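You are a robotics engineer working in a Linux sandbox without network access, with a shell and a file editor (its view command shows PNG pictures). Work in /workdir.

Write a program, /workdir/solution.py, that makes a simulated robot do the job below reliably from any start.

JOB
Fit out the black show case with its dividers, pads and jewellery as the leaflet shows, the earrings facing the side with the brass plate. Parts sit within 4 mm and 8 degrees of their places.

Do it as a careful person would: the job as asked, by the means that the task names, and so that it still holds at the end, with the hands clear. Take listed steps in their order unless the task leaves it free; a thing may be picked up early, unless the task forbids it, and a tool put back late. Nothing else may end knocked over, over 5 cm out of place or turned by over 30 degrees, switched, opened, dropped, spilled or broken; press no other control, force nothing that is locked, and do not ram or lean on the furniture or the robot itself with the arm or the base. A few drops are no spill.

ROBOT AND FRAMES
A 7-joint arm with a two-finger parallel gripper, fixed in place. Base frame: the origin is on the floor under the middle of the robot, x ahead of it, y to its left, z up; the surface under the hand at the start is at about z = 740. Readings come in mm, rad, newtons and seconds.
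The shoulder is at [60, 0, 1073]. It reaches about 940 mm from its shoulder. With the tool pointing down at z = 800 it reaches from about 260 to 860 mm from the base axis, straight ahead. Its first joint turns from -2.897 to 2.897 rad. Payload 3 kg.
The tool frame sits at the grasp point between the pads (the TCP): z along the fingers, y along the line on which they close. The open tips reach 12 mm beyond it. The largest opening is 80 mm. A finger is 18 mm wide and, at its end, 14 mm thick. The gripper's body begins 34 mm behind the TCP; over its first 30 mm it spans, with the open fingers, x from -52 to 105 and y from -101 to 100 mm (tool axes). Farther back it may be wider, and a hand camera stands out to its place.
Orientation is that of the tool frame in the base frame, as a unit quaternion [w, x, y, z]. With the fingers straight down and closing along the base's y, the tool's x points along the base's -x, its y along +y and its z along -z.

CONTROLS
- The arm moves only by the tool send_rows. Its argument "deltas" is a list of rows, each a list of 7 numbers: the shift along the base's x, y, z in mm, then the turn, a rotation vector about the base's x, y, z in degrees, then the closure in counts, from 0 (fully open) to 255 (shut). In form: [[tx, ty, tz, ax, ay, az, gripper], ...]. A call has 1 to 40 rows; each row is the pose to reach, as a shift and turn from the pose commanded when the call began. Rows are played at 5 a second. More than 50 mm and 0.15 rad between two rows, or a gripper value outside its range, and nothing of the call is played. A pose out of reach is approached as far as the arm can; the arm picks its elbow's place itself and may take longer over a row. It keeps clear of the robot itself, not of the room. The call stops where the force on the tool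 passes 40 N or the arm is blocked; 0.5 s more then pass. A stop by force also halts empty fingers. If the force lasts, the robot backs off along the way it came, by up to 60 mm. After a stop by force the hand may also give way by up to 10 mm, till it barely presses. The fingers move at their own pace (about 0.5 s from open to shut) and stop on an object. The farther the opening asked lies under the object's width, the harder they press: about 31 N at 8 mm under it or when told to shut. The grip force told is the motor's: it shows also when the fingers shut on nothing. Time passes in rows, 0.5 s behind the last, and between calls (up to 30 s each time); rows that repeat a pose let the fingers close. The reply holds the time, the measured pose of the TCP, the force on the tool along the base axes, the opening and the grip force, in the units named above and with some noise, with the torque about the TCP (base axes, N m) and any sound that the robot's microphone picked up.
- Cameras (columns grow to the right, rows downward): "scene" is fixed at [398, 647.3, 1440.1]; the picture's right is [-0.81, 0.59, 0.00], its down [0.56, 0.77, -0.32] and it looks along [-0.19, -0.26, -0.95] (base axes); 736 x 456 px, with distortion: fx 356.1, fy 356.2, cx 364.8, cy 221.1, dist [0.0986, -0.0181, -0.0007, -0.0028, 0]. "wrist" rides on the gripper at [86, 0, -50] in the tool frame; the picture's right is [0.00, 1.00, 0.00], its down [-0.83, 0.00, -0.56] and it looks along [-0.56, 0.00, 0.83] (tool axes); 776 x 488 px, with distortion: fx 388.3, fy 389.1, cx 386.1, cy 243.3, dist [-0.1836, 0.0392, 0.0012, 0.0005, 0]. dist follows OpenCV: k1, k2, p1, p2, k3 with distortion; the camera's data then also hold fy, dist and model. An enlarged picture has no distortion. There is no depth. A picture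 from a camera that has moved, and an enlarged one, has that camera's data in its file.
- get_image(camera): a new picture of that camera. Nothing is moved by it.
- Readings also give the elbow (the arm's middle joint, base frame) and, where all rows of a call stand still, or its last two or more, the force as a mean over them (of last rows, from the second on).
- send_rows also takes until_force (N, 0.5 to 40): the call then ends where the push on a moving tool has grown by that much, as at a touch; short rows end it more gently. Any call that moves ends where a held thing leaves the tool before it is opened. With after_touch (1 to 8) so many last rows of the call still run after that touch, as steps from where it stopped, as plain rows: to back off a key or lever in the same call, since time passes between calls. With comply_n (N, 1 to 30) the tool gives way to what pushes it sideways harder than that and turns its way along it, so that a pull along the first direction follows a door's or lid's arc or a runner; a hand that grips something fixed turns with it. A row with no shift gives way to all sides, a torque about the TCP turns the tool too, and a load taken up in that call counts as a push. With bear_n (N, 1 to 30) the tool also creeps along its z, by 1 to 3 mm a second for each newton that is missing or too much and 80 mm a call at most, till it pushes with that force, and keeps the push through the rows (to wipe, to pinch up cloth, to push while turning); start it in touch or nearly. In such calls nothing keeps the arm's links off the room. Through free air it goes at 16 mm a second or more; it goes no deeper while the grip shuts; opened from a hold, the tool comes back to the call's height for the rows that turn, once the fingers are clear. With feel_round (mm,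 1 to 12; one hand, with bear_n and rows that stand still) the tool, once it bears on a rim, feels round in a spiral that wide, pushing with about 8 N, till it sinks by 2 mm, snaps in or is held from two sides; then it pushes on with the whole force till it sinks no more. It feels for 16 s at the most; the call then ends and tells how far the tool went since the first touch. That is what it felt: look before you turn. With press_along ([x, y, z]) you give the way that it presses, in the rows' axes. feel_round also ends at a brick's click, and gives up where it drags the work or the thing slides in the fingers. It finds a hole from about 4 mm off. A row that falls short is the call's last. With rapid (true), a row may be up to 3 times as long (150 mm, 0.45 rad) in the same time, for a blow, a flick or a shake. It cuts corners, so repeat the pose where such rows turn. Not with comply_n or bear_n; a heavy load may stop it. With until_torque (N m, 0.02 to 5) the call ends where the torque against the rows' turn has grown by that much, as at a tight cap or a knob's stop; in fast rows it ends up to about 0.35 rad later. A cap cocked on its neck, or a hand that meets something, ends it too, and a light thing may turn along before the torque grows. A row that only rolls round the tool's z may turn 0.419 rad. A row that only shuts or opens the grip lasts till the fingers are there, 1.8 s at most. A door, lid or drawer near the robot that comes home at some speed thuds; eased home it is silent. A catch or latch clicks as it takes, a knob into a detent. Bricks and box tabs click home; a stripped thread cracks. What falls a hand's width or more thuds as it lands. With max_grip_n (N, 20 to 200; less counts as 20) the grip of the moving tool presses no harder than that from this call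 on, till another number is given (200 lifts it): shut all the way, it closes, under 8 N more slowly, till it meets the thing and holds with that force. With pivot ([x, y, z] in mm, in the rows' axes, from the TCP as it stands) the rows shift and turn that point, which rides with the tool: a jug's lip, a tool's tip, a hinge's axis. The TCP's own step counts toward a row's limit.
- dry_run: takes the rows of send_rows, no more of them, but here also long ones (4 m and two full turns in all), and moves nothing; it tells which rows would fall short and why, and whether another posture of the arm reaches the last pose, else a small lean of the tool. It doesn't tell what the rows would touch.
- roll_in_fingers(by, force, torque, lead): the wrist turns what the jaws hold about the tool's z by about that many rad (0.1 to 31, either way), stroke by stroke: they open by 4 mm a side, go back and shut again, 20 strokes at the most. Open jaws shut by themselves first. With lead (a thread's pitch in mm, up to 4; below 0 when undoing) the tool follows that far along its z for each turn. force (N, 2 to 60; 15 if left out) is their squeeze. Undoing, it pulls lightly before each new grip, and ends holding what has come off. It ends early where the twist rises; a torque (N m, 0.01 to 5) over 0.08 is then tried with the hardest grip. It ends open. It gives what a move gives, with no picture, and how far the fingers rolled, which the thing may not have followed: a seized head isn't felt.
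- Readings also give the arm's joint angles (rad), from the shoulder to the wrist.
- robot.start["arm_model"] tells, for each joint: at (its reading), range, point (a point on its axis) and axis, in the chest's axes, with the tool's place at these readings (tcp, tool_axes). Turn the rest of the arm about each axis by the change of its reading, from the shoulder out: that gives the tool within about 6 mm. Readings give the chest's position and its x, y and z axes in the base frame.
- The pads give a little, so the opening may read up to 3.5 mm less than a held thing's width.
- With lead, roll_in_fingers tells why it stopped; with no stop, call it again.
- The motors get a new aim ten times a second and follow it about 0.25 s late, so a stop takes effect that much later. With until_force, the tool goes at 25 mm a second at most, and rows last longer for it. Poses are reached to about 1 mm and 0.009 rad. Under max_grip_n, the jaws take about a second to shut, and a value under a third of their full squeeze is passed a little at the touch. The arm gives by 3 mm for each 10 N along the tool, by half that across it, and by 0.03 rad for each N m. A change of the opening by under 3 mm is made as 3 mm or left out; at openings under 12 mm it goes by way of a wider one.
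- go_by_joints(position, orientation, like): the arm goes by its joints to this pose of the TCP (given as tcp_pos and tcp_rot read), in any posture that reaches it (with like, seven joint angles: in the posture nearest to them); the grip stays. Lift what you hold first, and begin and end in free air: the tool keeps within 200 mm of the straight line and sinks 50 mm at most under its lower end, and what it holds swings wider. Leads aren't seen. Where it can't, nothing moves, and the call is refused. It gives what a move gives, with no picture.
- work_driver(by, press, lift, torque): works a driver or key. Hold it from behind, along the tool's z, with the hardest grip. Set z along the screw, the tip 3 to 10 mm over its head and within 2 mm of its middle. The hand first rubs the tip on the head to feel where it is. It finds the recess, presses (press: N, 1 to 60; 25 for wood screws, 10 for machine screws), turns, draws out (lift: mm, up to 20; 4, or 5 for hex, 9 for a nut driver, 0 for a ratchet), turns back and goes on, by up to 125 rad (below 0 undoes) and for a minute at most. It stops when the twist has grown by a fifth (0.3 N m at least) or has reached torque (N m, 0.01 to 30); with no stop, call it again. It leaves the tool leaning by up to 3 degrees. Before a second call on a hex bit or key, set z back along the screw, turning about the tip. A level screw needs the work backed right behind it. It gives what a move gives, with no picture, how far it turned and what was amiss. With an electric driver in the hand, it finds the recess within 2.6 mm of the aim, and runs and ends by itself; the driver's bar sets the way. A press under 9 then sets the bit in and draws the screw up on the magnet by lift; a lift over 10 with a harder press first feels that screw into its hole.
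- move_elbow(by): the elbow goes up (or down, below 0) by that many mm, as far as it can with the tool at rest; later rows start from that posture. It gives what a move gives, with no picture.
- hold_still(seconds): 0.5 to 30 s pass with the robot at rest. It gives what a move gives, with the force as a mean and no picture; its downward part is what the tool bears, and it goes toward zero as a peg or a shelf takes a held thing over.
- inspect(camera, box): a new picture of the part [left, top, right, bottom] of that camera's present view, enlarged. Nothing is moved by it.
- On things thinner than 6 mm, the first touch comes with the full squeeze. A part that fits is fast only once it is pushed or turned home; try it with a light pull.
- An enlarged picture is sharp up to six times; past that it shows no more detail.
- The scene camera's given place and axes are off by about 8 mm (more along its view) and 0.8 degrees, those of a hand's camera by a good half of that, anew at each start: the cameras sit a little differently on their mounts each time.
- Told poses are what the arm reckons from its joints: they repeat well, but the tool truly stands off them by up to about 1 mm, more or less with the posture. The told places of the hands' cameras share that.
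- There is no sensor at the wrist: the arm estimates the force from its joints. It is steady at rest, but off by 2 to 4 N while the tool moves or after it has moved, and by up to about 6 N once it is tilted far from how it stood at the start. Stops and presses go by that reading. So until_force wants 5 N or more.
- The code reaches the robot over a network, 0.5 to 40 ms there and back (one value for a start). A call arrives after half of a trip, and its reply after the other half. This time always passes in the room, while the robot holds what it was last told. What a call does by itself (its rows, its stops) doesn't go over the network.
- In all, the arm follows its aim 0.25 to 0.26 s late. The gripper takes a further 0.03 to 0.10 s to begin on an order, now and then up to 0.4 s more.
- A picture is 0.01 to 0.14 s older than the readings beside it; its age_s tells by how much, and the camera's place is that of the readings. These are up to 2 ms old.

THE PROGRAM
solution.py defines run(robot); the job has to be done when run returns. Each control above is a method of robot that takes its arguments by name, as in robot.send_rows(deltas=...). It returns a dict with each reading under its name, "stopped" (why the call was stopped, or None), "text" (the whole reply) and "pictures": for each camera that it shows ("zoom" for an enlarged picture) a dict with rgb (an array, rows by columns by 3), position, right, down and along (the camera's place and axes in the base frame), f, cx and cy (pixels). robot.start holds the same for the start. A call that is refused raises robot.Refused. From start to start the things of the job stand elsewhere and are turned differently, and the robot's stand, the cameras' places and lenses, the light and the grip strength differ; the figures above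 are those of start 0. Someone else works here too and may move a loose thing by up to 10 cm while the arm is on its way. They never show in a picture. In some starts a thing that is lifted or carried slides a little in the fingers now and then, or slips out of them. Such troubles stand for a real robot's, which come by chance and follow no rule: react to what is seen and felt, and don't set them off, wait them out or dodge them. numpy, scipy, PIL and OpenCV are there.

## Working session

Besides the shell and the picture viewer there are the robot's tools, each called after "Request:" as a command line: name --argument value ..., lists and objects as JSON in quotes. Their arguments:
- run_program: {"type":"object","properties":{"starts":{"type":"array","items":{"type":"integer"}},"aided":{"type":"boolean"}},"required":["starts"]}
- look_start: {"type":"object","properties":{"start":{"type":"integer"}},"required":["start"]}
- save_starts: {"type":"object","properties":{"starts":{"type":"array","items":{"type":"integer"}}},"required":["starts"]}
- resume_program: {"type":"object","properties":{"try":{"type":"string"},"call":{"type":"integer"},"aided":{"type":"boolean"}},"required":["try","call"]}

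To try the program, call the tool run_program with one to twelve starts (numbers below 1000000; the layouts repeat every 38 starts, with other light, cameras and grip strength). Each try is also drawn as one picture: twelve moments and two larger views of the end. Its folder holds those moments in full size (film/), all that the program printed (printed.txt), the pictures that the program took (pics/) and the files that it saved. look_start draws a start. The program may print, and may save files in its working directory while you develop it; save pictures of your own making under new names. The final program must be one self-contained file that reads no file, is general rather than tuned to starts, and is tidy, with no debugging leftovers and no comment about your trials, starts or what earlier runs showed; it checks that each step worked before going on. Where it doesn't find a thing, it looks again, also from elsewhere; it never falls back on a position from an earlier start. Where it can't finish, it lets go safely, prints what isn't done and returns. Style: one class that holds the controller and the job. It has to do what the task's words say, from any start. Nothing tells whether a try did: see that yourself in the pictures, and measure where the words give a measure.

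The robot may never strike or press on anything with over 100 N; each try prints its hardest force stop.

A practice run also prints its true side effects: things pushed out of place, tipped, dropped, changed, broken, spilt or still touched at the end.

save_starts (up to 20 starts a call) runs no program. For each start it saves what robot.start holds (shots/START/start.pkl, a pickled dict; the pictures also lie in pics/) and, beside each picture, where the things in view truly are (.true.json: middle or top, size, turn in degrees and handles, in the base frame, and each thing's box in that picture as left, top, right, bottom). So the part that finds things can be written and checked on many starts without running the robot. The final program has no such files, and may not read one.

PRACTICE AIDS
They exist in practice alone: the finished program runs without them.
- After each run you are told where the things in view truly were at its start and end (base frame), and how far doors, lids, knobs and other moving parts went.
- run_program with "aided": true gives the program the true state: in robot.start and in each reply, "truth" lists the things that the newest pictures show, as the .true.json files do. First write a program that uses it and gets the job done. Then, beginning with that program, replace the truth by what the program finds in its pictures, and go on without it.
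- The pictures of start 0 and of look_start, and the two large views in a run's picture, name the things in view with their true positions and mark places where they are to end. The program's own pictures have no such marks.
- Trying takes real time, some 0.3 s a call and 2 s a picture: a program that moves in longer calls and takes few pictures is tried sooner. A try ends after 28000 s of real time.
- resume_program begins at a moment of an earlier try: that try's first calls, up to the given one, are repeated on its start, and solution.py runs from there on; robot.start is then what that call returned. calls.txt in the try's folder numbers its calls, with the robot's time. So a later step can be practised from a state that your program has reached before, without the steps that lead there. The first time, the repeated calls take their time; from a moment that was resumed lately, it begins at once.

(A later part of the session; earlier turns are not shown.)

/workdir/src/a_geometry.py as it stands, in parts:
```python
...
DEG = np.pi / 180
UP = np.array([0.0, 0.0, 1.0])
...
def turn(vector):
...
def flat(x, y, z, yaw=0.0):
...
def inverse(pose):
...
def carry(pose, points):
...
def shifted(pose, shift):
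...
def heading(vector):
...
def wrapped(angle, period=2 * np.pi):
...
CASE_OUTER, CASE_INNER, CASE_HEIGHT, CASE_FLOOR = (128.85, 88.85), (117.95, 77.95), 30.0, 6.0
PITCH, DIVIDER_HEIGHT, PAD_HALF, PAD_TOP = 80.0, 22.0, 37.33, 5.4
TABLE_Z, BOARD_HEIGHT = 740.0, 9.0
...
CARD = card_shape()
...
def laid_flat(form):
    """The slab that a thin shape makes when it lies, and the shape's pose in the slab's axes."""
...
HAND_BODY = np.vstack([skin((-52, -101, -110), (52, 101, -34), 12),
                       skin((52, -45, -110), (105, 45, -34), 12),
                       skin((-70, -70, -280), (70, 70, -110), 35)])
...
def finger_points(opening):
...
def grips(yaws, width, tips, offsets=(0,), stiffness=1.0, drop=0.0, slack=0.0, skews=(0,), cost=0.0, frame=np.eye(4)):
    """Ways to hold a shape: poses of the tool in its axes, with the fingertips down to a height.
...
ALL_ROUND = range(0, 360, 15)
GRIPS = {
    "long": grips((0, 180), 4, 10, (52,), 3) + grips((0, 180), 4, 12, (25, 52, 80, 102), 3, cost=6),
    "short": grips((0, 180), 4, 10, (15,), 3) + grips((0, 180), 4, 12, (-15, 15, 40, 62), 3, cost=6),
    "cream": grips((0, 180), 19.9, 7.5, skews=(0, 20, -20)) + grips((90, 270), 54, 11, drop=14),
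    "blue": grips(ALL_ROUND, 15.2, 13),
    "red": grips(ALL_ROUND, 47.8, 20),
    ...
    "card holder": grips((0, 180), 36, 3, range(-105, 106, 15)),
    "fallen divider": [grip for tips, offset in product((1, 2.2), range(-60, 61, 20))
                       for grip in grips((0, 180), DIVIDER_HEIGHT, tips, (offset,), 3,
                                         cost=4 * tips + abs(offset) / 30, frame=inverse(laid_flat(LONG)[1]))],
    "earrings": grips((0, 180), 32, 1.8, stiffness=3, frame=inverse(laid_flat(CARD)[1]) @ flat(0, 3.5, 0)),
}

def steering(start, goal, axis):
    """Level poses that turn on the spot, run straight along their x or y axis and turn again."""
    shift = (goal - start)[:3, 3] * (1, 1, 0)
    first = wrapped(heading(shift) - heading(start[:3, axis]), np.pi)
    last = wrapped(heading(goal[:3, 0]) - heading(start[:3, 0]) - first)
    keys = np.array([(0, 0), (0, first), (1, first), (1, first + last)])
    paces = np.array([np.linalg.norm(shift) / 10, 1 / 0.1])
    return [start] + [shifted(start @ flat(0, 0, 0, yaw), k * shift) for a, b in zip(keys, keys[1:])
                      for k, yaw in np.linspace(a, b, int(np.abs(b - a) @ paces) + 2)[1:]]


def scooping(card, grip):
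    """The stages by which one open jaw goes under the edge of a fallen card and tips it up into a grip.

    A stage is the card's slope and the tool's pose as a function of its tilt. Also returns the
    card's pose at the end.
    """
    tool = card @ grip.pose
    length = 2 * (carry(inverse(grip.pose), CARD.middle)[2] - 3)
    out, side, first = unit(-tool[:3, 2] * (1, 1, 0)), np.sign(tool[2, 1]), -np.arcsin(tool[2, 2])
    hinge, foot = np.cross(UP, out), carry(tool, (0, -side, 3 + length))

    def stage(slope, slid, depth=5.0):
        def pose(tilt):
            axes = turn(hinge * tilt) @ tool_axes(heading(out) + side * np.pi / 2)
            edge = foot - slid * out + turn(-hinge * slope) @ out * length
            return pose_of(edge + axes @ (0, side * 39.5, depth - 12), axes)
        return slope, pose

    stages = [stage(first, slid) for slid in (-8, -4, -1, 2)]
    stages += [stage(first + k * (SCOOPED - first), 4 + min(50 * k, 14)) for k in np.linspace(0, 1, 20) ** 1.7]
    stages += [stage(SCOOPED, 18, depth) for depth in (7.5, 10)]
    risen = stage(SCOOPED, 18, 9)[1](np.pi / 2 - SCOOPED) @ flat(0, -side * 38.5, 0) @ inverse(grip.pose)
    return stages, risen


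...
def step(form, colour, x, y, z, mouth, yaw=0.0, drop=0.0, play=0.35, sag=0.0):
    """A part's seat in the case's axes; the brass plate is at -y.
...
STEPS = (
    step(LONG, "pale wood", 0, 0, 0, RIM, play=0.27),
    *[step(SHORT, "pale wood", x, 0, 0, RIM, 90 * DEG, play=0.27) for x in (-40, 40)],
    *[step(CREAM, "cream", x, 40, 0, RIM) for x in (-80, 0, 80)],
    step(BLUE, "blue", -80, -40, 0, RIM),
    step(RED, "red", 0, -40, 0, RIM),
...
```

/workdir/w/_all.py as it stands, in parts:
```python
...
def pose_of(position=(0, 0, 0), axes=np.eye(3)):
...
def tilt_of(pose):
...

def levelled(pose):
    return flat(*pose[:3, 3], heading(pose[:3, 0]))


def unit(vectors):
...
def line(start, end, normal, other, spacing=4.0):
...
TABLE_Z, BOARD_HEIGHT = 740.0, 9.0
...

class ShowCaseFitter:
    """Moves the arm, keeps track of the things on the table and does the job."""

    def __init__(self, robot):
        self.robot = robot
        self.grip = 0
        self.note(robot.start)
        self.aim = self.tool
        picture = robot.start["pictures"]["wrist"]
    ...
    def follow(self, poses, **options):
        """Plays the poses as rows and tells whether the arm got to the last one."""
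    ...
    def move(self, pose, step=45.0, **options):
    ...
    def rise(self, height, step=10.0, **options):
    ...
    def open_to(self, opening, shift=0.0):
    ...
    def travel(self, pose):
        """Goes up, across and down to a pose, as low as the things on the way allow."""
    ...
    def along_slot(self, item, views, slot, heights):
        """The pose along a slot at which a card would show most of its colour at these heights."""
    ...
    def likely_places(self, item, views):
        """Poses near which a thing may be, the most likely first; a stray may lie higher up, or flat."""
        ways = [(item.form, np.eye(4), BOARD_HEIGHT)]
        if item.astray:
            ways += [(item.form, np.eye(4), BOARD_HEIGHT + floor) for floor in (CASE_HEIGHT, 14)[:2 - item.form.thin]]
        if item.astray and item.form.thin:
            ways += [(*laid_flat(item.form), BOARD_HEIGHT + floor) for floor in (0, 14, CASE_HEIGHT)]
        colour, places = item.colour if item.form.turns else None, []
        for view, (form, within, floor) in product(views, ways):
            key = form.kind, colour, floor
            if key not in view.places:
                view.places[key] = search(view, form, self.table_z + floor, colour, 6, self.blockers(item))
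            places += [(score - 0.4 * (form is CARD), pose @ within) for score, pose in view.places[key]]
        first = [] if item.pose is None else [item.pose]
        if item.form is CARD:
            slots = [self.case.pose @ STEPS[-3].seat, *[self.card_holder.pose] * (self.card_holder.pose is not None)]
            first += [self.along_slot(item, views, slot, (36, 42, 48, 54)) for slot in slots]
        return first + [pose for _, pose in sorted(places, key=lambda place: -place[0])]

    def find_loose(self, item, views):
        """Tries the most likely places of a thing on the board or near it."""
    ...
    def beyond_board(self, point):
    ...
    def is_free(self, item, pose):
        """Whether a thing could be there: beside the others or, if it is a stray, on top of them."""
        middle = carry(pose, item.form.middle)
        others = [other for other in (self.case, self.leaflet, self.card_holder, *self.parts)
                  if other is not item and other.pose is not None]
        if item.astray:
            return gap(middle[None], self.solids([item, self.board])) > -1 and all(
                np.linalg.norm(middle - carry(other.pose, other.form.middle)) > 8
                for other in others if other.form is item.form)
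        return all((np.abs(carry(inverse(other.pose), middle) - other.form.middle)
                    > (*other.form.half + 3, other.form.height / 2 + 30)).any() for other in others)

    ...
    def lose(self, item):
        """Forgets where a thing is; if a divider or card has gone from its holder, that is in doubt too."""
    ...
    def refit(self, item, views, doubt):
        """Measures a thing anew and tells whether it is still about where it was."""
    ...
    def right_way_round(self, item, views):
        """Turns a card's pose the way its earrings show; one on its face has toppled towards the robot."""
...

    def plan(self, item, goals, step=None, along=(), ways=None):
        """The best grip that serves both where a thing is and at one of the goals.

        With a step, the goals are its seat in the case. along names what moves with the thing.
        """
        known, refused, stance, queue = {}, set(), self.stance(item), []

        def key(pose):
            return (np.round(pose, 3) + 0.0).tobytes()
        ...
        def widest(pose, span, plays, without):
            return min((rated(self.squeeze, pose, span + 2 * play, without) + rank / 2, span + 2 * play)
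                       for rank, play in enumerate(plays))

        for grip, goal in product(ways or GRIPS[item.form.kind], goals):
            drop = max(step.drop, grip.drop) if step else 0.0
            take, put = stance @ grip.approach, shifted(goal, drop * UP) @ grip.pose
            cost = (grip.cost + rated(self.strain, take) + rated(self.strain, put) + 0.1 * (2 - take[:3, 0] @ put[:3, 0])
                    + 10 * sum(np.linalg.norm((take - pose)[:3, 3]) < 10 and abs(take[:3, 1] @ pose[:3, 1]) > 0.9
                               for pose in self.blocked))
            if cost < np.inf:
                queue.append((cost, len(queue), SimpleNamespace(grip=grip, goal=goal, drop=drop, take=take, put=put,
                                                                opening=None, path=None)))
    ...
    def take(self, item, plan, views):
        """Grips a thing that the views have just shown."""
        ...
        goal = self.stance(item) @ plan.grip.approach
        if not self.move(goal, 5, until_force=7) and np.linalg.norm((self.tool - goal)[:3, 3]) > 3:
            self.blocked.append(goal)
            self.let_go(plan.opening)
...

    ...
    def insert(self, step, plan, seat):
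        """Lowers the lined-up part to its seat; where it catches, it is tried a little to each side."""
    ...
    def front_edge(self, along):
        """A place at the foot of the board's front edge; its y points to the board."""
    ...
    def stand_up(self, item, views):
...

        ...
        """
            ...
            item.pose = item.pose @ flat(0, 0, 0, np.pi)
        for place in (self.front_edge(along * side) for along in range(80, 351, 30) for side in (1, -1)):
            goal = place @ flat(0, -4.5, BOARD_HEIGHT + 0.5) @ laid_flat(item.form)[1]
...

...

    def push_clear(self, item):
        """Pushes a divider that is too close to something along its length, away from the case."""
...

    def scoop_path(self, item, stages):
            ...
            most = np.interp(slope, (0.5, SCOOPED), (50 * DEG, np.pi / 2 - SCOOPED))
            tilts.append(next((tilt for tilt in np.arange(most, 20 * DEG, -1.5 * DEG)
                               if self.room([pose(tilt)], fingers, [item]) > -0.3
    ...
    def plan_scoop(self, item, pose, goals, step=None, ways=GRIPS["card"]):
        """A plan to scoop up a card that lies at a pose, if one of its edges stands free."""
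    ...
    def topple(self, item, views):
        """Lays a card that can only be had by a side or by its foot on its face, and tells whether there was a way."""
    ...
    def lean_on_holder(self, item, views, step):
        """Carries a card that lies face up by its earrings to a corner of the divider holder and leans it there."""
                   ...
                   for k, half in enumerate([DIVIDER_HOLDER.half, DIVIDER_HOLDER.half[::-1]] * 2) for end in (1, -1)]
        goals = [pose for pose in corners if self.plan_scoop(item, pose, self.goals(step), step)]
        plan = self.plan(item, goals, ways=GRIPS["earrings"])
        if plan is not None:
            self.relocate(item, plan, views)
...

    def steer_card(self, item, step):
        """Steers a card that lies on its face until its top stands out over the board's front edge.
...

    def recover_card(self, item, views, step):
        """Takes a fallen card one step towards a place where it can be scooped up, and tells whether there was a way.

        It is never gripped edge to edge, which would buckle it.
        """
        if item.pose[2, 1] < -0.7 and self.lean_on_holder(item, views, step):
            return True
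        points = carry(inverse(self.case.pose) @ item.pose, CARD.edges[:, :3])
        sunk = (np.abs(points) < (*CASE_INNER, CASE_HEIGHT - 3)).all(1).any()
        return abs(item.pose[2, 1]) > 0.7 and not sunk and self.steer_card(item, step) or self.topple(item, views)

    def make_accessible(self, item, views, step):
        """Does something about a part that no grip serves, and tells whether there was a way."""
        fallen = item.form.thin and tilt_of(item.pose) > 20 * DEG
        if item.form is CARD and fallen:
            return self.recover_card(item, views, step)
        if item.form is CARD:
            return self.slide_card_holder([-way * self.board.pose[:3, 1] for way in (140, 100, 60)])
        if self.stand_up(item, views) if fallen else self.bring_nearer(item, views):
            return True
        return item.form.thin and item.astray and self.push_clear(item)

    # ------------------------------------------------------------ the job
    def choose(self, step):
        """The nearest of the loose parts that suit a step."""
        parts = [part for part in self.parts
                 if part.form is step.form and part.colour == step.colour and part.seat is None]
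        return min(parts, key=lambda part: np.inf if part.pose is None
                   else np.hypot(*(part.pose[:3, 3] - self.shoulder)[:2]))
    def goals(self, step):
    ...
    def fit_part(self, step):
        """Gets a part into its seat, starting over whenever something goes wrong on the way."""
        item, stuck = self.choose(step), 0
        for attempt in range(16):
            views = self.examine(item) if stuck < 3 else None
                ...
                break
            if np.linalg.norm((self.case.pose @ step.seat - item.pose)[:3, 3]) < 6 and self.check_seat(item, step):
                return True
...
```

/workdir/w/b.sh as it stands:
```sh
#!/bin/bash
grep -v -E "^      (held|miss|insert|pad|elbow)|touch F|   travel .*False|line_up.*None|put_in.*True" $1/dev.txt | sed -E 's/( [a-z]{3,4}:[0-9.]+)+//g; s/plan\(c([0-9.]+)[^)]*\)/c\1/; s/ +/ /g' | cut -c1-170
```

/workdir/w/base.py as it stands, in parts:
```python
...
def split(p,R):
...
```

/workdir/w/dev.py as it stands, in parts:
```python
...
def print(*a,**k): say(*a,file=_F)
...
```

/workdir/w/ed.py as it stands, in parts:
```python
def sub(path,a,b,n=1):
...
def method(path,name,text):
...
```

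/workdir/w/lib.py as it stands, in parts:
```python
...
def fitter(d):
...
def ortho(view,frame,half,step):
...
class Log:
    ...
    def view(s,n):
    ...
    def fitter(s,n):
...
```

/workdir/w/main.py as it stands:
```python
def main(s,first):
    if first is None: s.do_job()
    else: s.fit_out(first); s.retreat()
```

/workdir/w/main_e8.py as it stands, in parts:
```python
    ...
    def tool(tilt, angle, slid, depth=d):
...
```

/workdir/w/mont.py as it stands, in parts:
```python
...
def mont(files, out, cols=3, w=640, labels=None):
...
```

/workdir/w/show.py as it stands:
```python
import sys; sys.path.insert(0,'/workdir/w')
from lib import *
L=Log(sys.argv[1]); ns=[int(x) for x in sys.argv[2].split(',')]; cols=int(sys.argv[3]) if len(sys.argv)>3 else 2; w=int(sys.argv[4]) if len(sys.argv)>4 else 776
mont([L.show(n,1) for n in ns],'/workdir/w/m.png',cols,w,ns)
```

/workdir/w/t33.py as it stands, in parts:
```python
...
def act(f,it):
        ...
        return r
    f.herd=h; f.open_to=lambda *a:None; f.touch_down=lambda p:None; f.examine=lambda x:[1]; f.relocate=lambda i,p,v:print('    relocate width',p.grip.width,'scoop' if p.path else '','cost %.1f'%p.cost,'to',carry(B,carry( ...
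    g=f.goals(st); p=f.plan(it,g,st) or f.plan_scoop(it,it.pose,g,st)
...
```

View /workdir/w/m.png

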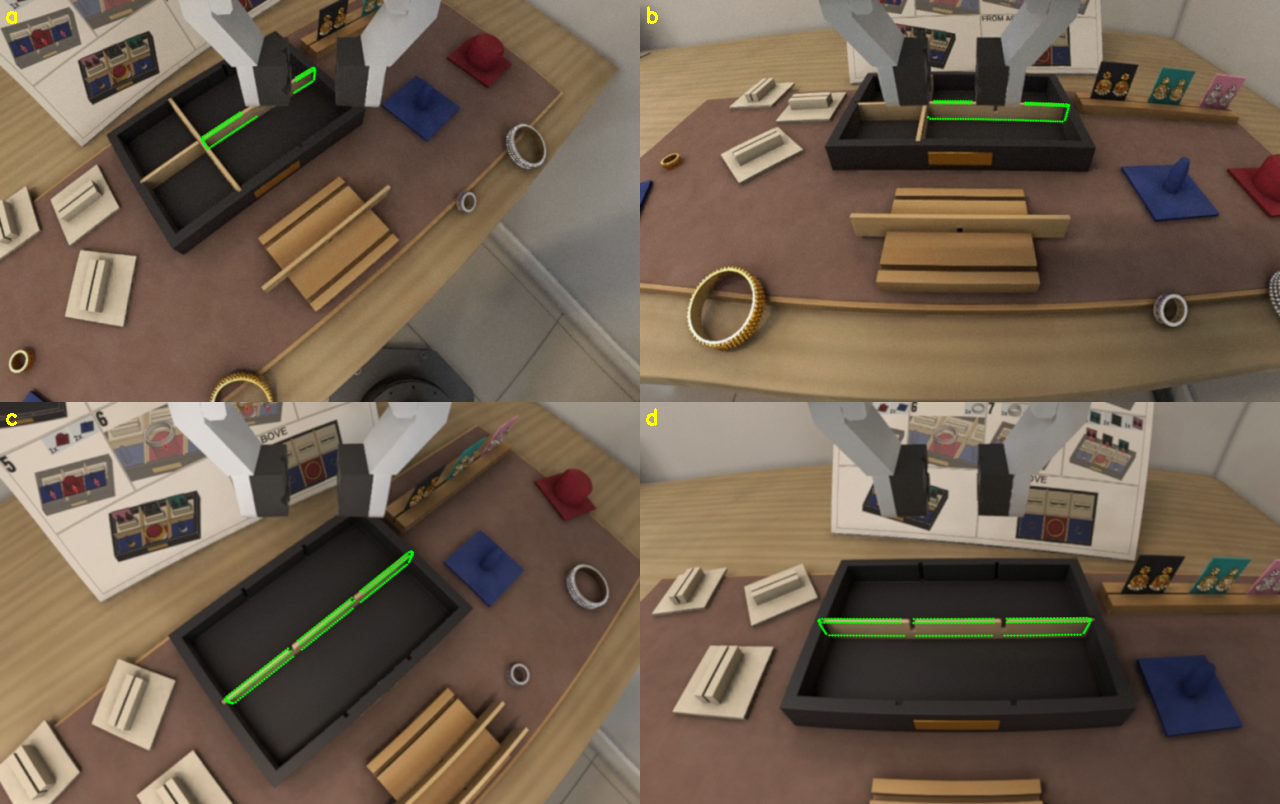

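```bash
cd /workdir; grep -B3 -A1 "take pale wood short plan(c1.2.*False" runs/036_start267/dev.txt | cut -c1-220; cat > /tmp/e.py <<'E'
import sys; sys.path.insert(0,'/workdir/w')
from ed import *
method('a','gap','''
def gaps(points, solids):
    """How far each point stays outside of all the solids; below zero where it is inside one."""
    return np.min([np.full(len(points), np.inf), *[(points @ s[:, :3].T - s[:, 3]).max(1) for s in solids]], 0)


def gap(points, solids):
    return gaps(points, solids).min()
''')
sub('d','''            return gap(middle[None], self.solids([item, self.board])) > -1 and all(
                np.linalg.norm(middle - carry(other.pose, other.form.middle)) > 8
                for other in others if other.form is item.form)
''','''            core = carry(pose, item.form.outline[:, :3] * (1, not item.form.thin, 0.5))
            needed = 0.5 if item.form.height == DIVIDER_HEIGHT else -1
            return np.median(gaps(core, self.solids([item, self.board]))) > needed and all(
                np.linalg.norm(middle - carry(other.pose, other.form.middle)) > 8
                for other in others if other.form is item.form)
''')
sub('d','''            first += [self.along_slot(item, views, slot, (36, 42, 48, 54)) for slot in slots]
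''','''            first += [self.along_slot(item, views, slot, (36, 42, 48, 54)) for slot in slots]
        elif item.astray:
            first += [self.case.pose @ step.seat for step in STEPS if suits(item, step)]
''')
sub('c','''class ShowCaseFitter:''','''def suits(part, step):
    return part.form is step.form and part.colour == step.colour


class ShowCaseFitter:''')
sub('e','''        parts = [part for part in self.parts
                 if part.form is step.form and part.colour == step.colour and part.seat is None]
''','''        parts = [part for part in self.parts if suits(part, step) and part.seat is None]
''')
sub('e','''(self.case.pose @ step.seat - item.pose)[:3, 3]) < 6 and''','''(self.case.pose @ step.seat - item.pose)[:3, 3]) < 10 and''')
# tried
sub('e','''                    + 10 * sum(np.linalg.norm((take - pose)[:3, 3]) < 10 and abs(take[:3, 1] @ pose[:3, 1]) > 0.9
                               for pose in self.blocked))
''','''                    + 10 * self.tried(take))
''')
sub('e','''    def plan(self, item, goals''','''    def tried(self, pose):
        """How often going to about this pose has come to nothing."""
        return sum(np.linalg.norm((pose - other)[:3, 3]) < 10 and abs(pose[:3, 1] @ other[:3, 1]) > 0.9
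                   for other in self.blocked)

    def plan(self, item, goals''')
method('a','steering','')
method('e','herd','''
    def drag(self, item, shift, yaw):
        """Presses on a fallen thing and draws it over its floor, and tells whether there was room.

        The thing lags behind the fingers, so they go a little farther than it is to.
        """
        middle, fingers = carry(item.pose, item.form.middle), finger_points(0)
        course = [flat(*middle + k * shift, heading(item.pose[:3, 0]) + k * yaw) for k in np.linspace(0, 1.2, 25)]
        for grip in () if self.tried(course[-1]) else GRIPS["drag"]:
            path = [pose @ grip.pose for pose in course]
            if (all(map(self.in_reach, path[::6])) and self.room(path[::6], HAND_BODY, [item]) > 5
                    and self.room(path[::3], fingers, [item]) > 0.5):
                self.blocked.append(course[-1])
                self.open_to(0)
                if self.travel(shifted(path[0], 35 * UP)):
                    self.move(shifted(path[0], -10 * UP), 1.5, until_force=5)
                    sunk = (self.aim - path[0])[2, 3] * UP
                    self.follow([shifted(pose, sunk) for pose in path], bear_n=5, press_along=[0, 0, -1],
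                                until_force=14)
                    self.aim, item.pose = self.tool, shifted(item.pose, (self.tool - path[0])[:3, 3] / 1.2)
                    self.rise(45)
                self.lose(item)
                return True
        return False
''')
method('e','push_clear','''
    def drag_towards(self, item, targets, heads=None):
        """Drags a fallen thing out into the open and nearer to one of the points, and tells whether there was a way.

        Where there is room, it is also turned so that its top heads a given way.
        """
        middle = carry(item.pose, item.form.middle)
        points = carry(item.pose, item.form.edges[::3, :3]) - middle
        on_board = middle[2] > self.table_z + 5
        solids, options = self.solids([item, *[self.board] * int(on_board)]), []
        twists = [0.0] if heads is None else [np.clip(wrapped(heads - heading(item.pose[:3, 2])), -1.2, 1.2), 0.0]
        shifts = [turn(UP * way * DEG) @ (length, 0, 0) for way, length in product(ALL_ROUND, (35, 70))]
        shifts += [(target - middle) * (1, 1, 0) for target in targets if np.hypot(*(target - middle)[:2]) < 80]
        for shift, yaw in product(shifts, twists):
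            sweep = [carry(flat(*middle + k * shift, k * yaw), points) for k in np.linspace(0, 1, 8)]
            footprint = sweep[-1] * (1, 1, 0) + (self.table_z + 4 + on_board * BOARD_HEIGHT) * UP
            room, left = gap(footprint, solids), min(np.hypot(*(target - middle - shift)[:2]) for target in targets)
            if (gap(np.vstack(sweep), solids) > min(gap(sweep[0], solids), 1) - 1.5
                    and (self.beyond_board(middle + shift) < -12 or not on_board)):
                options.append((left + 4 * max(0.0, 25 - room) - 30 * abs(yaw), len(options), shift, yaw))
        return any(self.drag(item, shift, yaw) for _, _, shift, yaw in sorted(options)[:12])
''')
method('e','steer_card','')
method('e','recover_card','''
    def recover_card(self, item, views, step):
        """Takes a fallen card one step towards a place where it can be scooped up, and tells whether there was a way.

        One that lies on its face is dragged until its top stands out over the board's front edge.
        It is never gripped edge to edge, which would buckle it.
        """
        if item.pose[2, 1] < -0.7 and self.lean_on_holder(item, views, step):
            return True
        points = carry(inverse(self.case.pose) @ item.pose, CARD.edges[:, :3])
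        if abs(item.pose[2, 1]) > 0.7 and not (np.abs(points) < (*CASE_INNER, CASE_HEIGHT - 3)).all(1).any():
            inset = 16 if item.pose[2, 1] > 0 else 90
            places = [self.front_edge(along) @ flat(0, inset, BOARD_HEIGHT + 3) for along in (330, 380, 280, -330)]
            lying = flat(0, 0, 0, np.pi) @ laid_flat(CARD)[1] @ flat(0, 0, 0, np.pi)
            ledges = [place for place in places if self.plan_scoop(item, place @ lying, self.goals(step), step)]
            if self.drag_towards(item, [place[:3, 3] for place in ledges or places],
                                 heading(-self.board.pose[:3, 1]) if ledges else None):
                return True
        return self.topple(item, views)
''')
sub('e','''        return item.form.thin and item.astray and self.push_clear(item)
''','''        return item.form.thin and fallen and self.drag_towards(
            item, [carry(self.front_edge(along), (0, 60, 0)) for along in (-200, 200)])
''')
sub('e','''for along in range(80, 351, 30) for side in (1, -1)):''','''for along in (*range(80, 351, 30), 40, 0) for side in (1, -1)):''')
sub('e','''for attempt in range(16):''','''for attempt in range(24):''')
sub('a','''product((1, 2.2), range(-60, 61, 20))''','''product((1, 2.2), range(-90, 91, 15))''')
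sub('a','''    "earrings":''','''    "drag": sorted(grips(range(0, 360, 30), 0, 3), key=lambda grip: grip.cost)[:60],
    "earrings":''')
sub('a','depth=5.0','depth=6.5'); sub('a','for depth in (7.5, 10)]','for depth in (8.5, 10.5)]')
sub('e','np.arange(most, 20 * DEG, -1.5 * DEG)','np.arange(most, 16 * DEG, -1.5 * DEG)')
E
python /tmp/e.py; sed -n '/def scooping/,/return stages/p' src/a_geometry.py | head -5
```

```text
      elbow -59.4 P(464.5 101.7 1003.4 y34.83 t165.7) P(464.6 101.6 1003.3 y34.65 t165.8)
  STRAY pale wood short found [457.04  89.66 750.46] tilt 8 board [  80. -171.   12.] truth ([457.0, 89.0, 751.0], 135.0, 11, [740.0, 762.0])
   ! call 177 stopped in row 9: touch F [-0.1, 0.1, 0.6] open 15.8 at [468.2, 80.5, 764.6] 
   take pale wood short plan(c1.2 lean 0/0 yaw 135/45 open 16) -> False shor:0.13 shor:0.46 shor:0.48 shor:0.68 shor:0.86 shor:0.86 open 15.8 v34
  STRAY pale wood short found [454.18  86.65 753.68] tilt 35 board [  80. -175.   15.] truth ([457.0, 89.0, 751.0], 135.0, 11, [740.0, 762.0])
def scooping(card, grip):
    """The stages by which one open jaw goes under the edge of a fallen card and tips it up into a grip.

    A stage is the card's slope and the tool's pose as a function of its tilt. Also returns the
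    card's pose at the end.
```

```bash
cd /workdir; cat > /tmp/e.py <<'E'
import sys; sys.path.insert(0,'/workdir/w')
from ed import *
sub('e','''        if not self.move(goal, 5, until_force=7) and np.linalg.norm((self.tool - goal)[:3, 3]) > 3:
''','''        if not any(self.move(goal, pace, until_force=7) or np.linalg.norm((self.tool - goal)[:3, 3]) < 3
                   for pace in (5, 2)):
''')
sub('e','''        for grip in () if self.tried(course[-1]) else GRIPS["drag"]:
''','''        way = flat(*middle + 20 * unit(shift), heading(shift))
        for grip in () if self.tried(way) else GRIPS["drag"]:
''')
sub('e','self.blocked.append(course[-1])','self.blocked.append(way)')
sub('e','''                    self.follow([shifted(pose, sunk) for pose in path], bear_n=5, press_along=[0, 0, -1],
                                until_force=14)
''','''                    self.follow([shifted(pose, sunk) for pose in path[:1] * 4 + path], bear_n=5,
                                press_along=[0, 0, -1], until_force=14)
                    self.dev("drag", shift @ self.board.pose[:3, :3], yaw, sunk[2], (self.tool - path[-1])[:3, 3])
''')
E
python /tmp/e.py
cat > w/main_e10.py <<'E'
exec(open('/dev/null').read()) if 0 else None
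def lay(s,place,tilt):
    item=s.held; p=place@pose_of((0,0,1.0),turn([tilt,0,0]))@inverse(s.hold)
    s.travel(shifted(p,20*UP)); s.move(p,3,until_force=6); s.held=None; s.open_to(78); s.robot.hold_still(seconds=1); s.rise(50); item.pose=None; item.astray=True; item.last=place[:3,3]
def main(s,first):
    ex=s.examine
    def examine(item):
        was=item.astray; v=ex(item)
        if was or item.astray:
            ts=[t for t in s.robot.truth or [] if item.colour+' earring' in t['name']]
            c=carry(item.pose,item.form.middle) if item.pose is not None else item.last; t=ts[0] if ts else None
            print('  STRAY',item.name,'found' if v else 'MISSING',c,'tilt %.0f'%(tilt_of(item.pose)/DEG if v else -1),'board',carry(inverse(s.board.pose),c).round(),'truth',t and (t['centre'],t['yaw'],t['tilt'],t['foot_top_z']))
        return v
    s.examine=examine; B=s.board.pose
    for step,place in ((STEPS[13],B@flat(172,62,9,-80*DEG)),(STEPS[14],B@flat(122,50,39,20*DEG))):
        item=s.choose(step); v=s.examine(item); plan=s.plan(item,[shifted(place,30*UP)]); s.take(item,plan,v); s.rise(14,3); lay(s,place,25*DEG)
        say(s.fit_part(step))
E
sed -i 1d w/main_e10.py
python w/build.py --resume 022_start251 13 --main w/main_e10.py --loud "take relocate topple lean_on_holder drag_towards put_in check_seat"
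```

```text
resume 022_start251 call 389
```

Request:
resume_program --try "022_start251" --call 389 --aided true

```text
start 251: the program ran to its end; ended at 1492 s after 566 calls; force stops 0; side effects: sc card2 on the floor; picture: runs/038_start251/film.png
truly, at the start (base frame, mm): black show case middle [527.0, 406.0, 764.0], turned -45.0 degrees; long divider middle [429.0, 306.0, 765.0], turned -45.0 degrees; short divider middle [404.0, 282.0, 765.0], turned -45.0 degrees; short divider middle [379.0, 257.0, 765.0], turned -45.0 degrees; cream slotted pad middle [445.0, 596.0, 758.0], turned -41.0 degrees; pink earring card middle [818.0, 180.0, 785.0], turned -45.0 degrees; cream slotted pad middle [340.0, 656.0, 758.0], turned -45.0 degrees; black earring card middle [698.0, 300.0, 785.0], turned -45.0 degrees; cream slotted pad middle [346.0, 480.0, 758.0], turned 135.0 degrees; teal earring card middle [758.0, 240.0, 785.0], turned -45.0 degrees; blue finger pad middle [283.0, 560.0, 770.0], turned -73.0 degrees; gold band ring middle [225.0, 452.0, 753.0], turned 173.0 degrees; narrow gold bangle middle [145.0, 547.0, 755.0], turned -171.0 degrees; blue finger pad middle [623.0, 218.0, 770.0], turned -45.0 degrees; silver band ring middle [736.0, 168.0, 753.0], turned 96.0 degrees; narrow silver bangle middle [509.0, 87.0, 754.0], turned -101.0 degrees
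truly, at the end (base frame, mm): black show case middle [527.0, 406.0, 764.0], turned -45.0 degrees; long divider middle [527.0, 406.0, 766.0], turned -45.0 degrees; short divider middle [555.0, 378.0, 766.0], turned -135.0 degrees; short divider middle [499.0, 434.0, 766.0], turned -135.0 degrees; cream slotted pad middle [555.0, 435.0, 764.0], turned -45.0 degrees; pink earring card middle [818.0, 180.0, 785.0], turned -45.0 degrees; cream slotted pad middle [612.0, 378.0, 764.0], turned 135.0 degrees; black earring card middle [636.0, 286.0, 752.0], turned -135.0 degrees; cream slotted pad middle [498.0, 491.0, 764.0], turned 135.0 degrees; teal earring card middle [226.0, 297.0, 3.0], turned -18.0 degrees; blue finger pad middle [442.0, 434.0, 776.0], turned -45.0 degrees; gold band ring middle [443.0, 434.0, 764.0], turned 157.0 degrees; narrow gold bangle middle [498.0, 378.0, 778.0], turned 159.0 degrees; blue finger pad middle [555.0, 321.0, 776.0], turned -45.0 degrees; silver band ring middle [556.0, 322.0, 764.0], turned 96.0 degrees; narrow silver bangle middle [498.0, 377.0, 766.0], turned -88.0 degrees
False
False
seated 13 real 1207
```

```bash
cd /workdir; bash w/b.sh runs/038_start251 | head -70
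```

```text
 take black card c0.4 -> True open 1.0 v1
== step 13 card/black call 406 t 571 real 17
 STRAY black card found [632.92 292.95 764.04] tilt 120 board [154. 60. 25.] truth ([633.0, 294.0, 764.0], -135.0, 60, [746.0, 782.0])
 drag [ 34.91 -60.67 0.06] -1.2 4.66 [ -0.38 0.49 -17.84]
 drag_towards black card -2.35 -> True v6
 STRAY black card found [630.42 289.96 764.46] tilt 61 board [155. 56. 26.] truth ([630.0, 291.0, 764.0], -134.0, 61, [746.0, 782.0])
 drag [ 60.57 -35.09 0.05] 1.2 7.14 [ -0.16 0.28 -15.96]
 drag_towards black card -2.35 -> True v11
 retreat P(328.7 268.9 1039.3 y-134.97 t179.9) P(328.5 268.6 1038.9 y-134.99 t180.0) [0.764,-0.482,0.021,2.64]
 STRAY black card found [631.43 289.48 763.28] tilt 61 board [156. 56. 25.] truth ([631.0, 290.0, 764.0], -134.0, 61, [746.0, 782.0])
 drag_towards black card -2.35 -> False v16
 topple black card -> False v16
 STRAY black card found [631.14 289.07 763.65] tilt 61 board [156. 56. 25.] truth ([631.0, 290.0, 764.0], -134.0, 61, [746.0, 782.0])
 drag_towards black card -2.35 -> False v18
 topple black card -> False v18
 STRAY black card found [631.56 289.43 763.56] tilt 61 board [156. 56. 25.] truth ([631.0, 290.0, 764.0], -134.0, 61, [746.0, 782.0])
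 drag_towards black card -2.35 -> False v20
 topple black card -> False v20
 fit_part card/black -> False v20
 take teal card c0.6 -> True open 1.0 v22
== step 14 card/teal call 572 t 882 real 366
 view_of [603,309,759] 330 -> None v22
 STRAY teal card found [596.54 281.08 774.36] tilt 98 board [137. 26. 36.] truth ([596.0, 283.0, 774.0], -26.0, 99, [747.0, 801.0])
 take teal card c5.2 -> False open 17.0 v26
 relocate teal card c5.2 -> False v26
 topple teal card -> True v26
 refit teal card 7 -> False v28
 STRAY teal card found [636.04 255.78 754.46] tilt 90 board [183. 36. 16.] truth ([636.0, 256.0, 757.0], 146.0, 90, [754.0, 759.0])
 take teal card c6.8 -> True open 30.6 v35
 relocate teal card c6.8 -> True v35
 lean_on_holder teal card card/teal -> True v35
 STRAY teal card found [321.92 277.32 754.12] tilt 63 board [ -55. -171. 16.] truth ([322.0, 277.0, 757.0], -46.0, 62, [740.0, 774.0])
 take teal card c9.2 -> False open 22.1 v37
 refit teal card 7 -> False v39
 STRAY teal card found [290.21 246.88 739.74] tilt 90 board [ -56. -215. 1.] truth ([291.0, 247.0, 743.0], -48.0, 90, [740.0, 745.0])
 take teal card c2.0 -> True open 30.7 v46
 relocate teal card c2.0 -> True v46
 lean_on_holder teal card card/teal -> True v46
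 retreat P(328.9 269.1 1038.7 y-135.44 t179.8) P(328.5 268.6 1038.9 y-134.99 t180.0) [0.78,-0.478,0.007,2.64]
 STRAY teal card found [321.38 277.47 754.21] tilt 63 board [ -55. -171. 16.] truth ([321.0, 277.0, 757.0], -46.0, 63, [740.0, 774.0])
 take teal card c9.2 -> False open 22.1 v48
 refit teal card 7 -> False v50
 STRAY teal card found [297.69 250.51 739.82] tilt 90 board [ -53. -207. 1.] truth ([298.0, 251.0, 743.0], -48.0, 90, [740.0, 745.0])
 lean_on_holder teal card card/teal -> False v56
 drag [-67.64 -18.02 -0.01] 0 2.88 [-0.84 -1.61 1.58]
 ! sound 898 ['heard: thud']
 drag_towards teal card None -> True v56
 view_of [236,284,759] 330 -> None v56
 examine teal card -> None v69
 STRAY teal card MISSING [236.36 284.17 741.14] tilt -1 board [-120. -226. 3.] truth ([226.0, 297.0, 3.0], -18.0, 90, [0.0, 5.0])
 fit_part card/teal -> False v69
end t 1492 real 1207
```

```bash
cd /workdir; ls runs | tail -2; OMP_NUM_THREADS=1 python w/show.py 038_start251 5,6,36,37,55,56 3 520
```

```text
037_start251
038_start251
```

View /workdir/w/m.png

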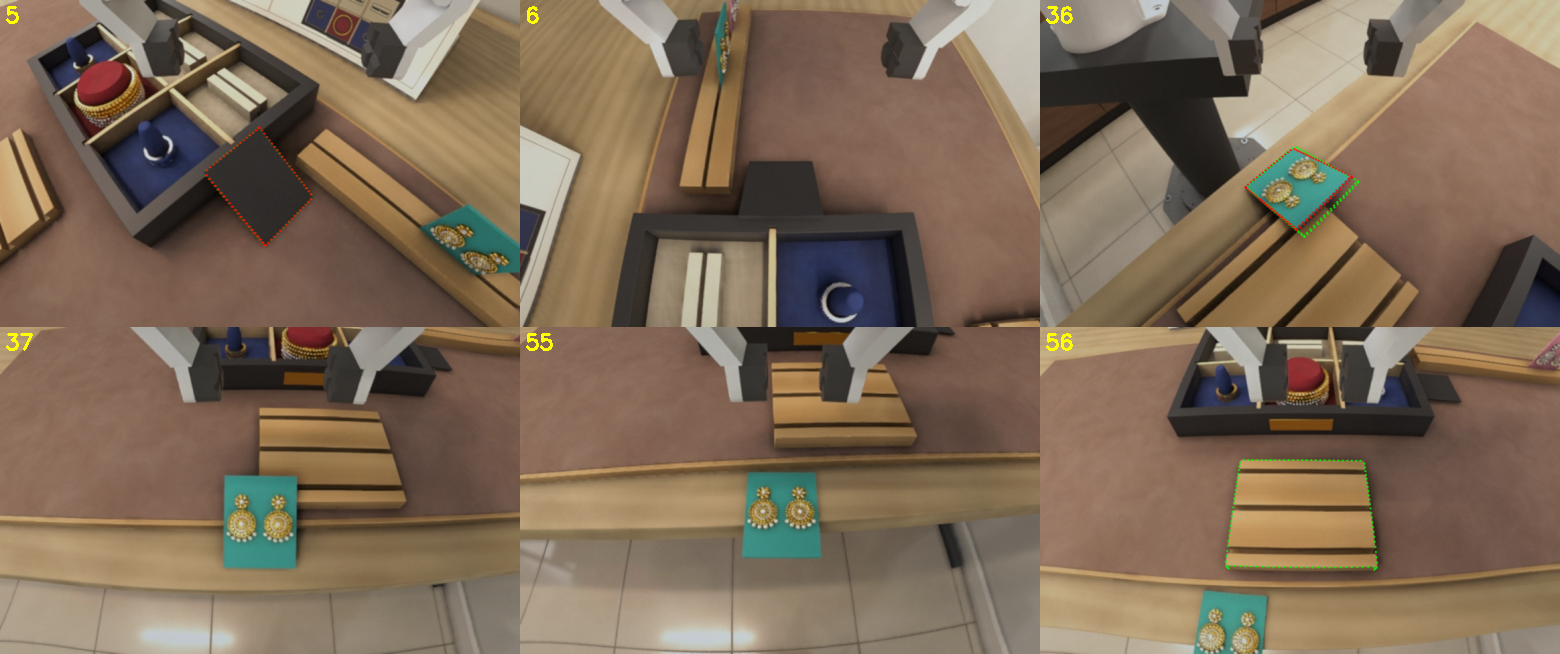

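```bash
cd /workdir; cat > /tmp/t.py <<'E'
import sys,glob,os; sys.path.insert(0,'/workdir/w')
from lib import *
ims=[];names=[]
for r in sorted(glob.glob('/workdir/runs/022_*')):
    r=os.path.basename(r); L=Log(r); f=L.fitter(12); n=[vs for vs,k,p,su in L.d['fits'] if k=='board'][0][0]
    v=L.view(n); v.camera=v.tool@f.mount
    im=ortho(v,f.board.pose@flat(0,-210,0),(60,60),1.0)
    for y in range(20,121,20): cv2.line(im,(0,y),(14,y),(0,255,255))
    ims.append(im); names.append(r[-3:])
mont(ims,'/workdir/w/m.png',6,180,names)
E
OMP_NUM_THREADS=1 python /tmp/t.py
cat > /tmp/e.py <<'E'
import sys; sys.path.insert(0,'/workdir/w')
from ed import *
method('e','drag','''
    def drag(self, item, shift, yaw):
        """Draws a fallen thing over its floor with shut fingers, and tells whether there was room.

        They press on one that lies level, which lags a little behind them, and push one that leans.
        """
        start, fingers, travel = carry(item.pose, item.form.middle), finger_points(0), 1.2 * shift
        way = flat(*start + 20 * unit(shift), heading(shift))
        if leans(item.pose):
            back = 19 - ((carry(item.pose, item.form.edges[:, :3]) - start) @ unit(shift)).min()
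            start = (*(start - back * unit(shift))[:2], self.table_z + BOARD_HEIGHT)
        course = [flat(*start + k * travel, heading(item.pose[:3, 0]) + k * 1.2 * yaw) for k in np.linspace(0, 1, 25)]
        for grip in () if self.tried(way) or self.beyond_board(start) > 36 else GRIPS["drag"]:
            path = [pose @ grip.pose for pose in course]
            if (self.room(path[:1], fingers, [item]) > 1 and all(map(self.in_reach, path[::6]))
                    and self.room(path[::6], HAND_BODY, [item]) > 5 and self.room(path[::3], fingers, [item]) > 1):
                self.blocked.append(way)
                self.open_to(0)
                if self.travel(shifted(path[0], 45 * UP)):
                    self.move(shifted(path[0], -8 * UP), 1.5, until_force=5)
                    sunk = (self.aim - path[0])[2, 3] * UP
                    self.follow([shifted(pose, sunk) for pose in path[:1] * 4 + path], bear_n=5,
                                press_along=[0, 0, -1], until_force=14)
                    self.dev("drag", shift @ self.board.pose[:3, :3], yaw, sunk[2], (self.tool - path[-1])[:3, 3])
                    self.aim, item.pose = self.tool, shifted(item.pose, shift)
                    self.rise(45)
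                self.lose(item)
                return True
        return False
''')
sub('a','''def levelled(pose):''','''def leans(pose):
    """Whether a fallen card or divider is propped up rather than lying level."""
    return abs(pose[2, 1]) < np.cos(6 * DEG) and pose[2, 3] > TABLE_Z + 6


def levelled(pose):''')
sub('e','''        twists = [0.0] if heads is None else''','''        twists = [0.0] if heads is None or leans(item.pose) else''')
sub('e','''                    and (self.beyond_board(middle + shift) < -12 or not on_board)):''','''                    and self.beyond_board(middle + shift) < (-12 if on_board else 36)):''')
sub('e','''in sorted(options)[:12])''','''in sorted(options)[:48])''')
sub('e','''        if abs(item.pose[2, 1]) > 0.7 and not (np.abs(points) < (*CASE_INNER, CASE_HEIGHT - 3)).all(1).any():
''','''        sunk = (np.abs(points) < (*CASE_INNER, CASE_HEIGHT - 3)).all(1).any()
        if abs(item.pose[2, 1]) > 0.5 and not sunk and self.beyond_board(carry(item.pose, CARD.middle)) < 0:
''')
sub('e','''        return item.form.thin and fallen and self.drag_towards(
            item, [carry(self.front_edge(along), (0, 60, 0)) for along in (-200, 200)])
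''','''        middle = carry(inverse(self.front_edge(0)) @ item.pose, item.form.middle)
        targets = [(-200, 60, 0), (200, 60, 0)] if middle[2] > 5 else [(middle[0], -33, 0)]
        return fallen and self.drag_towards(item, carry(self.front_edge(0), targets))
''')
sub('e','''        goals = [pose for pose in corners if self.plan_scoop(item, pose, self.goals(step), step)]
''','''        goals = [pose for pose in corners
                 if self.beyond_board(pose[:3, 3]) < -5 and self.plan_scoop(item, pose, self.goals(step), step)]
''')
E
python /tmp/e.py
cat > /tmp/t2.py <<'E'
import sys,time; sys.path.insert(0,'/workdir/w')
from lib import *
def act(run,n,name):
    L=Log(run); f=L.fitter(n); it=[p for p in f.parts if p.name==name and p.astray][0]; f.opening=20; B=inverse(f.board.pose); t0=time.time()
    f.refit(it,[L.view(n),L.view(n-1)],7)
    if it.form is CARD: f.right_way_round(it,[L.view(n),L.view(n-1)])
    c=carry(B,carry(it.pose,it.form.middle)); st=[s for s in STEPS if suits(it,s)][0]
    f.open_to=lambda *a:None; f.examine=lambda x:[1]; f.relocate=lambda i,p,v:print('    relocate width',p.grip.width,'scoop' if p.path else '','cost %.1f'%p.cost,'to',carry(B,carry(p.goal,it.form.middle)))
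    f.travel=lambda p:print('    finger at',carry(B,p[:3,3]).round()); d=f.drag
    def dr(item,shift,yaw):
        r=d(item,shift,yaw)
        if r: print('    drag',shift@f.board.pose[:3,:3],yaw)
        return r
    f.drag=dr; print(run,n,name,c.round(),'normal',it.pose[:3,1]@f.board.pose[:3,:3],'leans',leans(it.pose))
    print('   ',f.make_accessible(it,None,st),'%.0fs'%(time.time()-t0),flush=True)
for a in sys.argv[1:]:
    r,n,name=a.split(':'); act(r,int(n),name.replace('_',' '))
E
export OMP_NUM_THREADS=1; (python /tmp/t2.py 038_start251:6:black_card 036_start254:107:black_card 036_start254:123:black_card 036_start257:124:pink_card > /tmp/o1 2>&1 & python /tmp/t2.py 036_start271:121:teal_card 036_start267:43:pale_wood_short 036_start267:49:pale_wood_short 036_start274:14:pale_wood_long 038_start251:35:teal_card 038_start251:26:teal_card > /tmp/o2 2>&1; wait); cat /tmp/o1 /tmp/o2
```

```text
038_start251 6 black card [154.  60.  25.] normal [ 0.49 -0.    0.87] leans True
    False 11s
036_start254 107 black card [152.  62.  29.] normal [0.57 0.21 0.79] leans True
    False 10s
036_start254 123 black card [160.  51.  26.] normal [ 0.41 -0.01  0.91] leans True
    False 10s
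036_start257 124 pink card [310.  81.  20.] normal [ 0.   -0.28  0.96] leans True
    finger at [265.  82.  69.]
    drag [69.99 -1.35 -0.01] 0.0
    True 8s
036_start271 121 teal card [117.  94.  43.] normal [-0.  0.  1.] leans False
    finger at [117.  94. 103.]
    drag [ 48.78 -50.2    0.07] 0.14720462872103512
    True 5s
036_start267 43 pale wood short [ 122. -182.    2.] normal [ 0. -0. -1.] leans False
    finger at [ 122. -182.   62.]
    drag [ -0.   -21.24   0.01] 0.0
    True 152s
036_start267 49 pale wood short [ 293. -180.    3.] normal [-0.   -0.22 -0.98] leans False
    False 164s
036_start274 14 pale wood long [-0. 16. 42.] normal [-0.    0.04 -1.  ] leans False
    relocate width 22.0  cost 7.1 to [ -40.  -174.5   11.5]
    True 3s
038_start251 35 teal card [182.  36.  16.] normal [ 0. -0. -1.] leans False
    relocate width 32  cost 7.1 to [ -63.44 -156.68   19.67]
    True 10s
038_start251 26 teal card [137.  26.  36.] normal [ 0.82 -0.    0.58] leans True
    relocate width 2 scoop cost 5.2 to [254.8  -90.    33.45]
    True 15s
```

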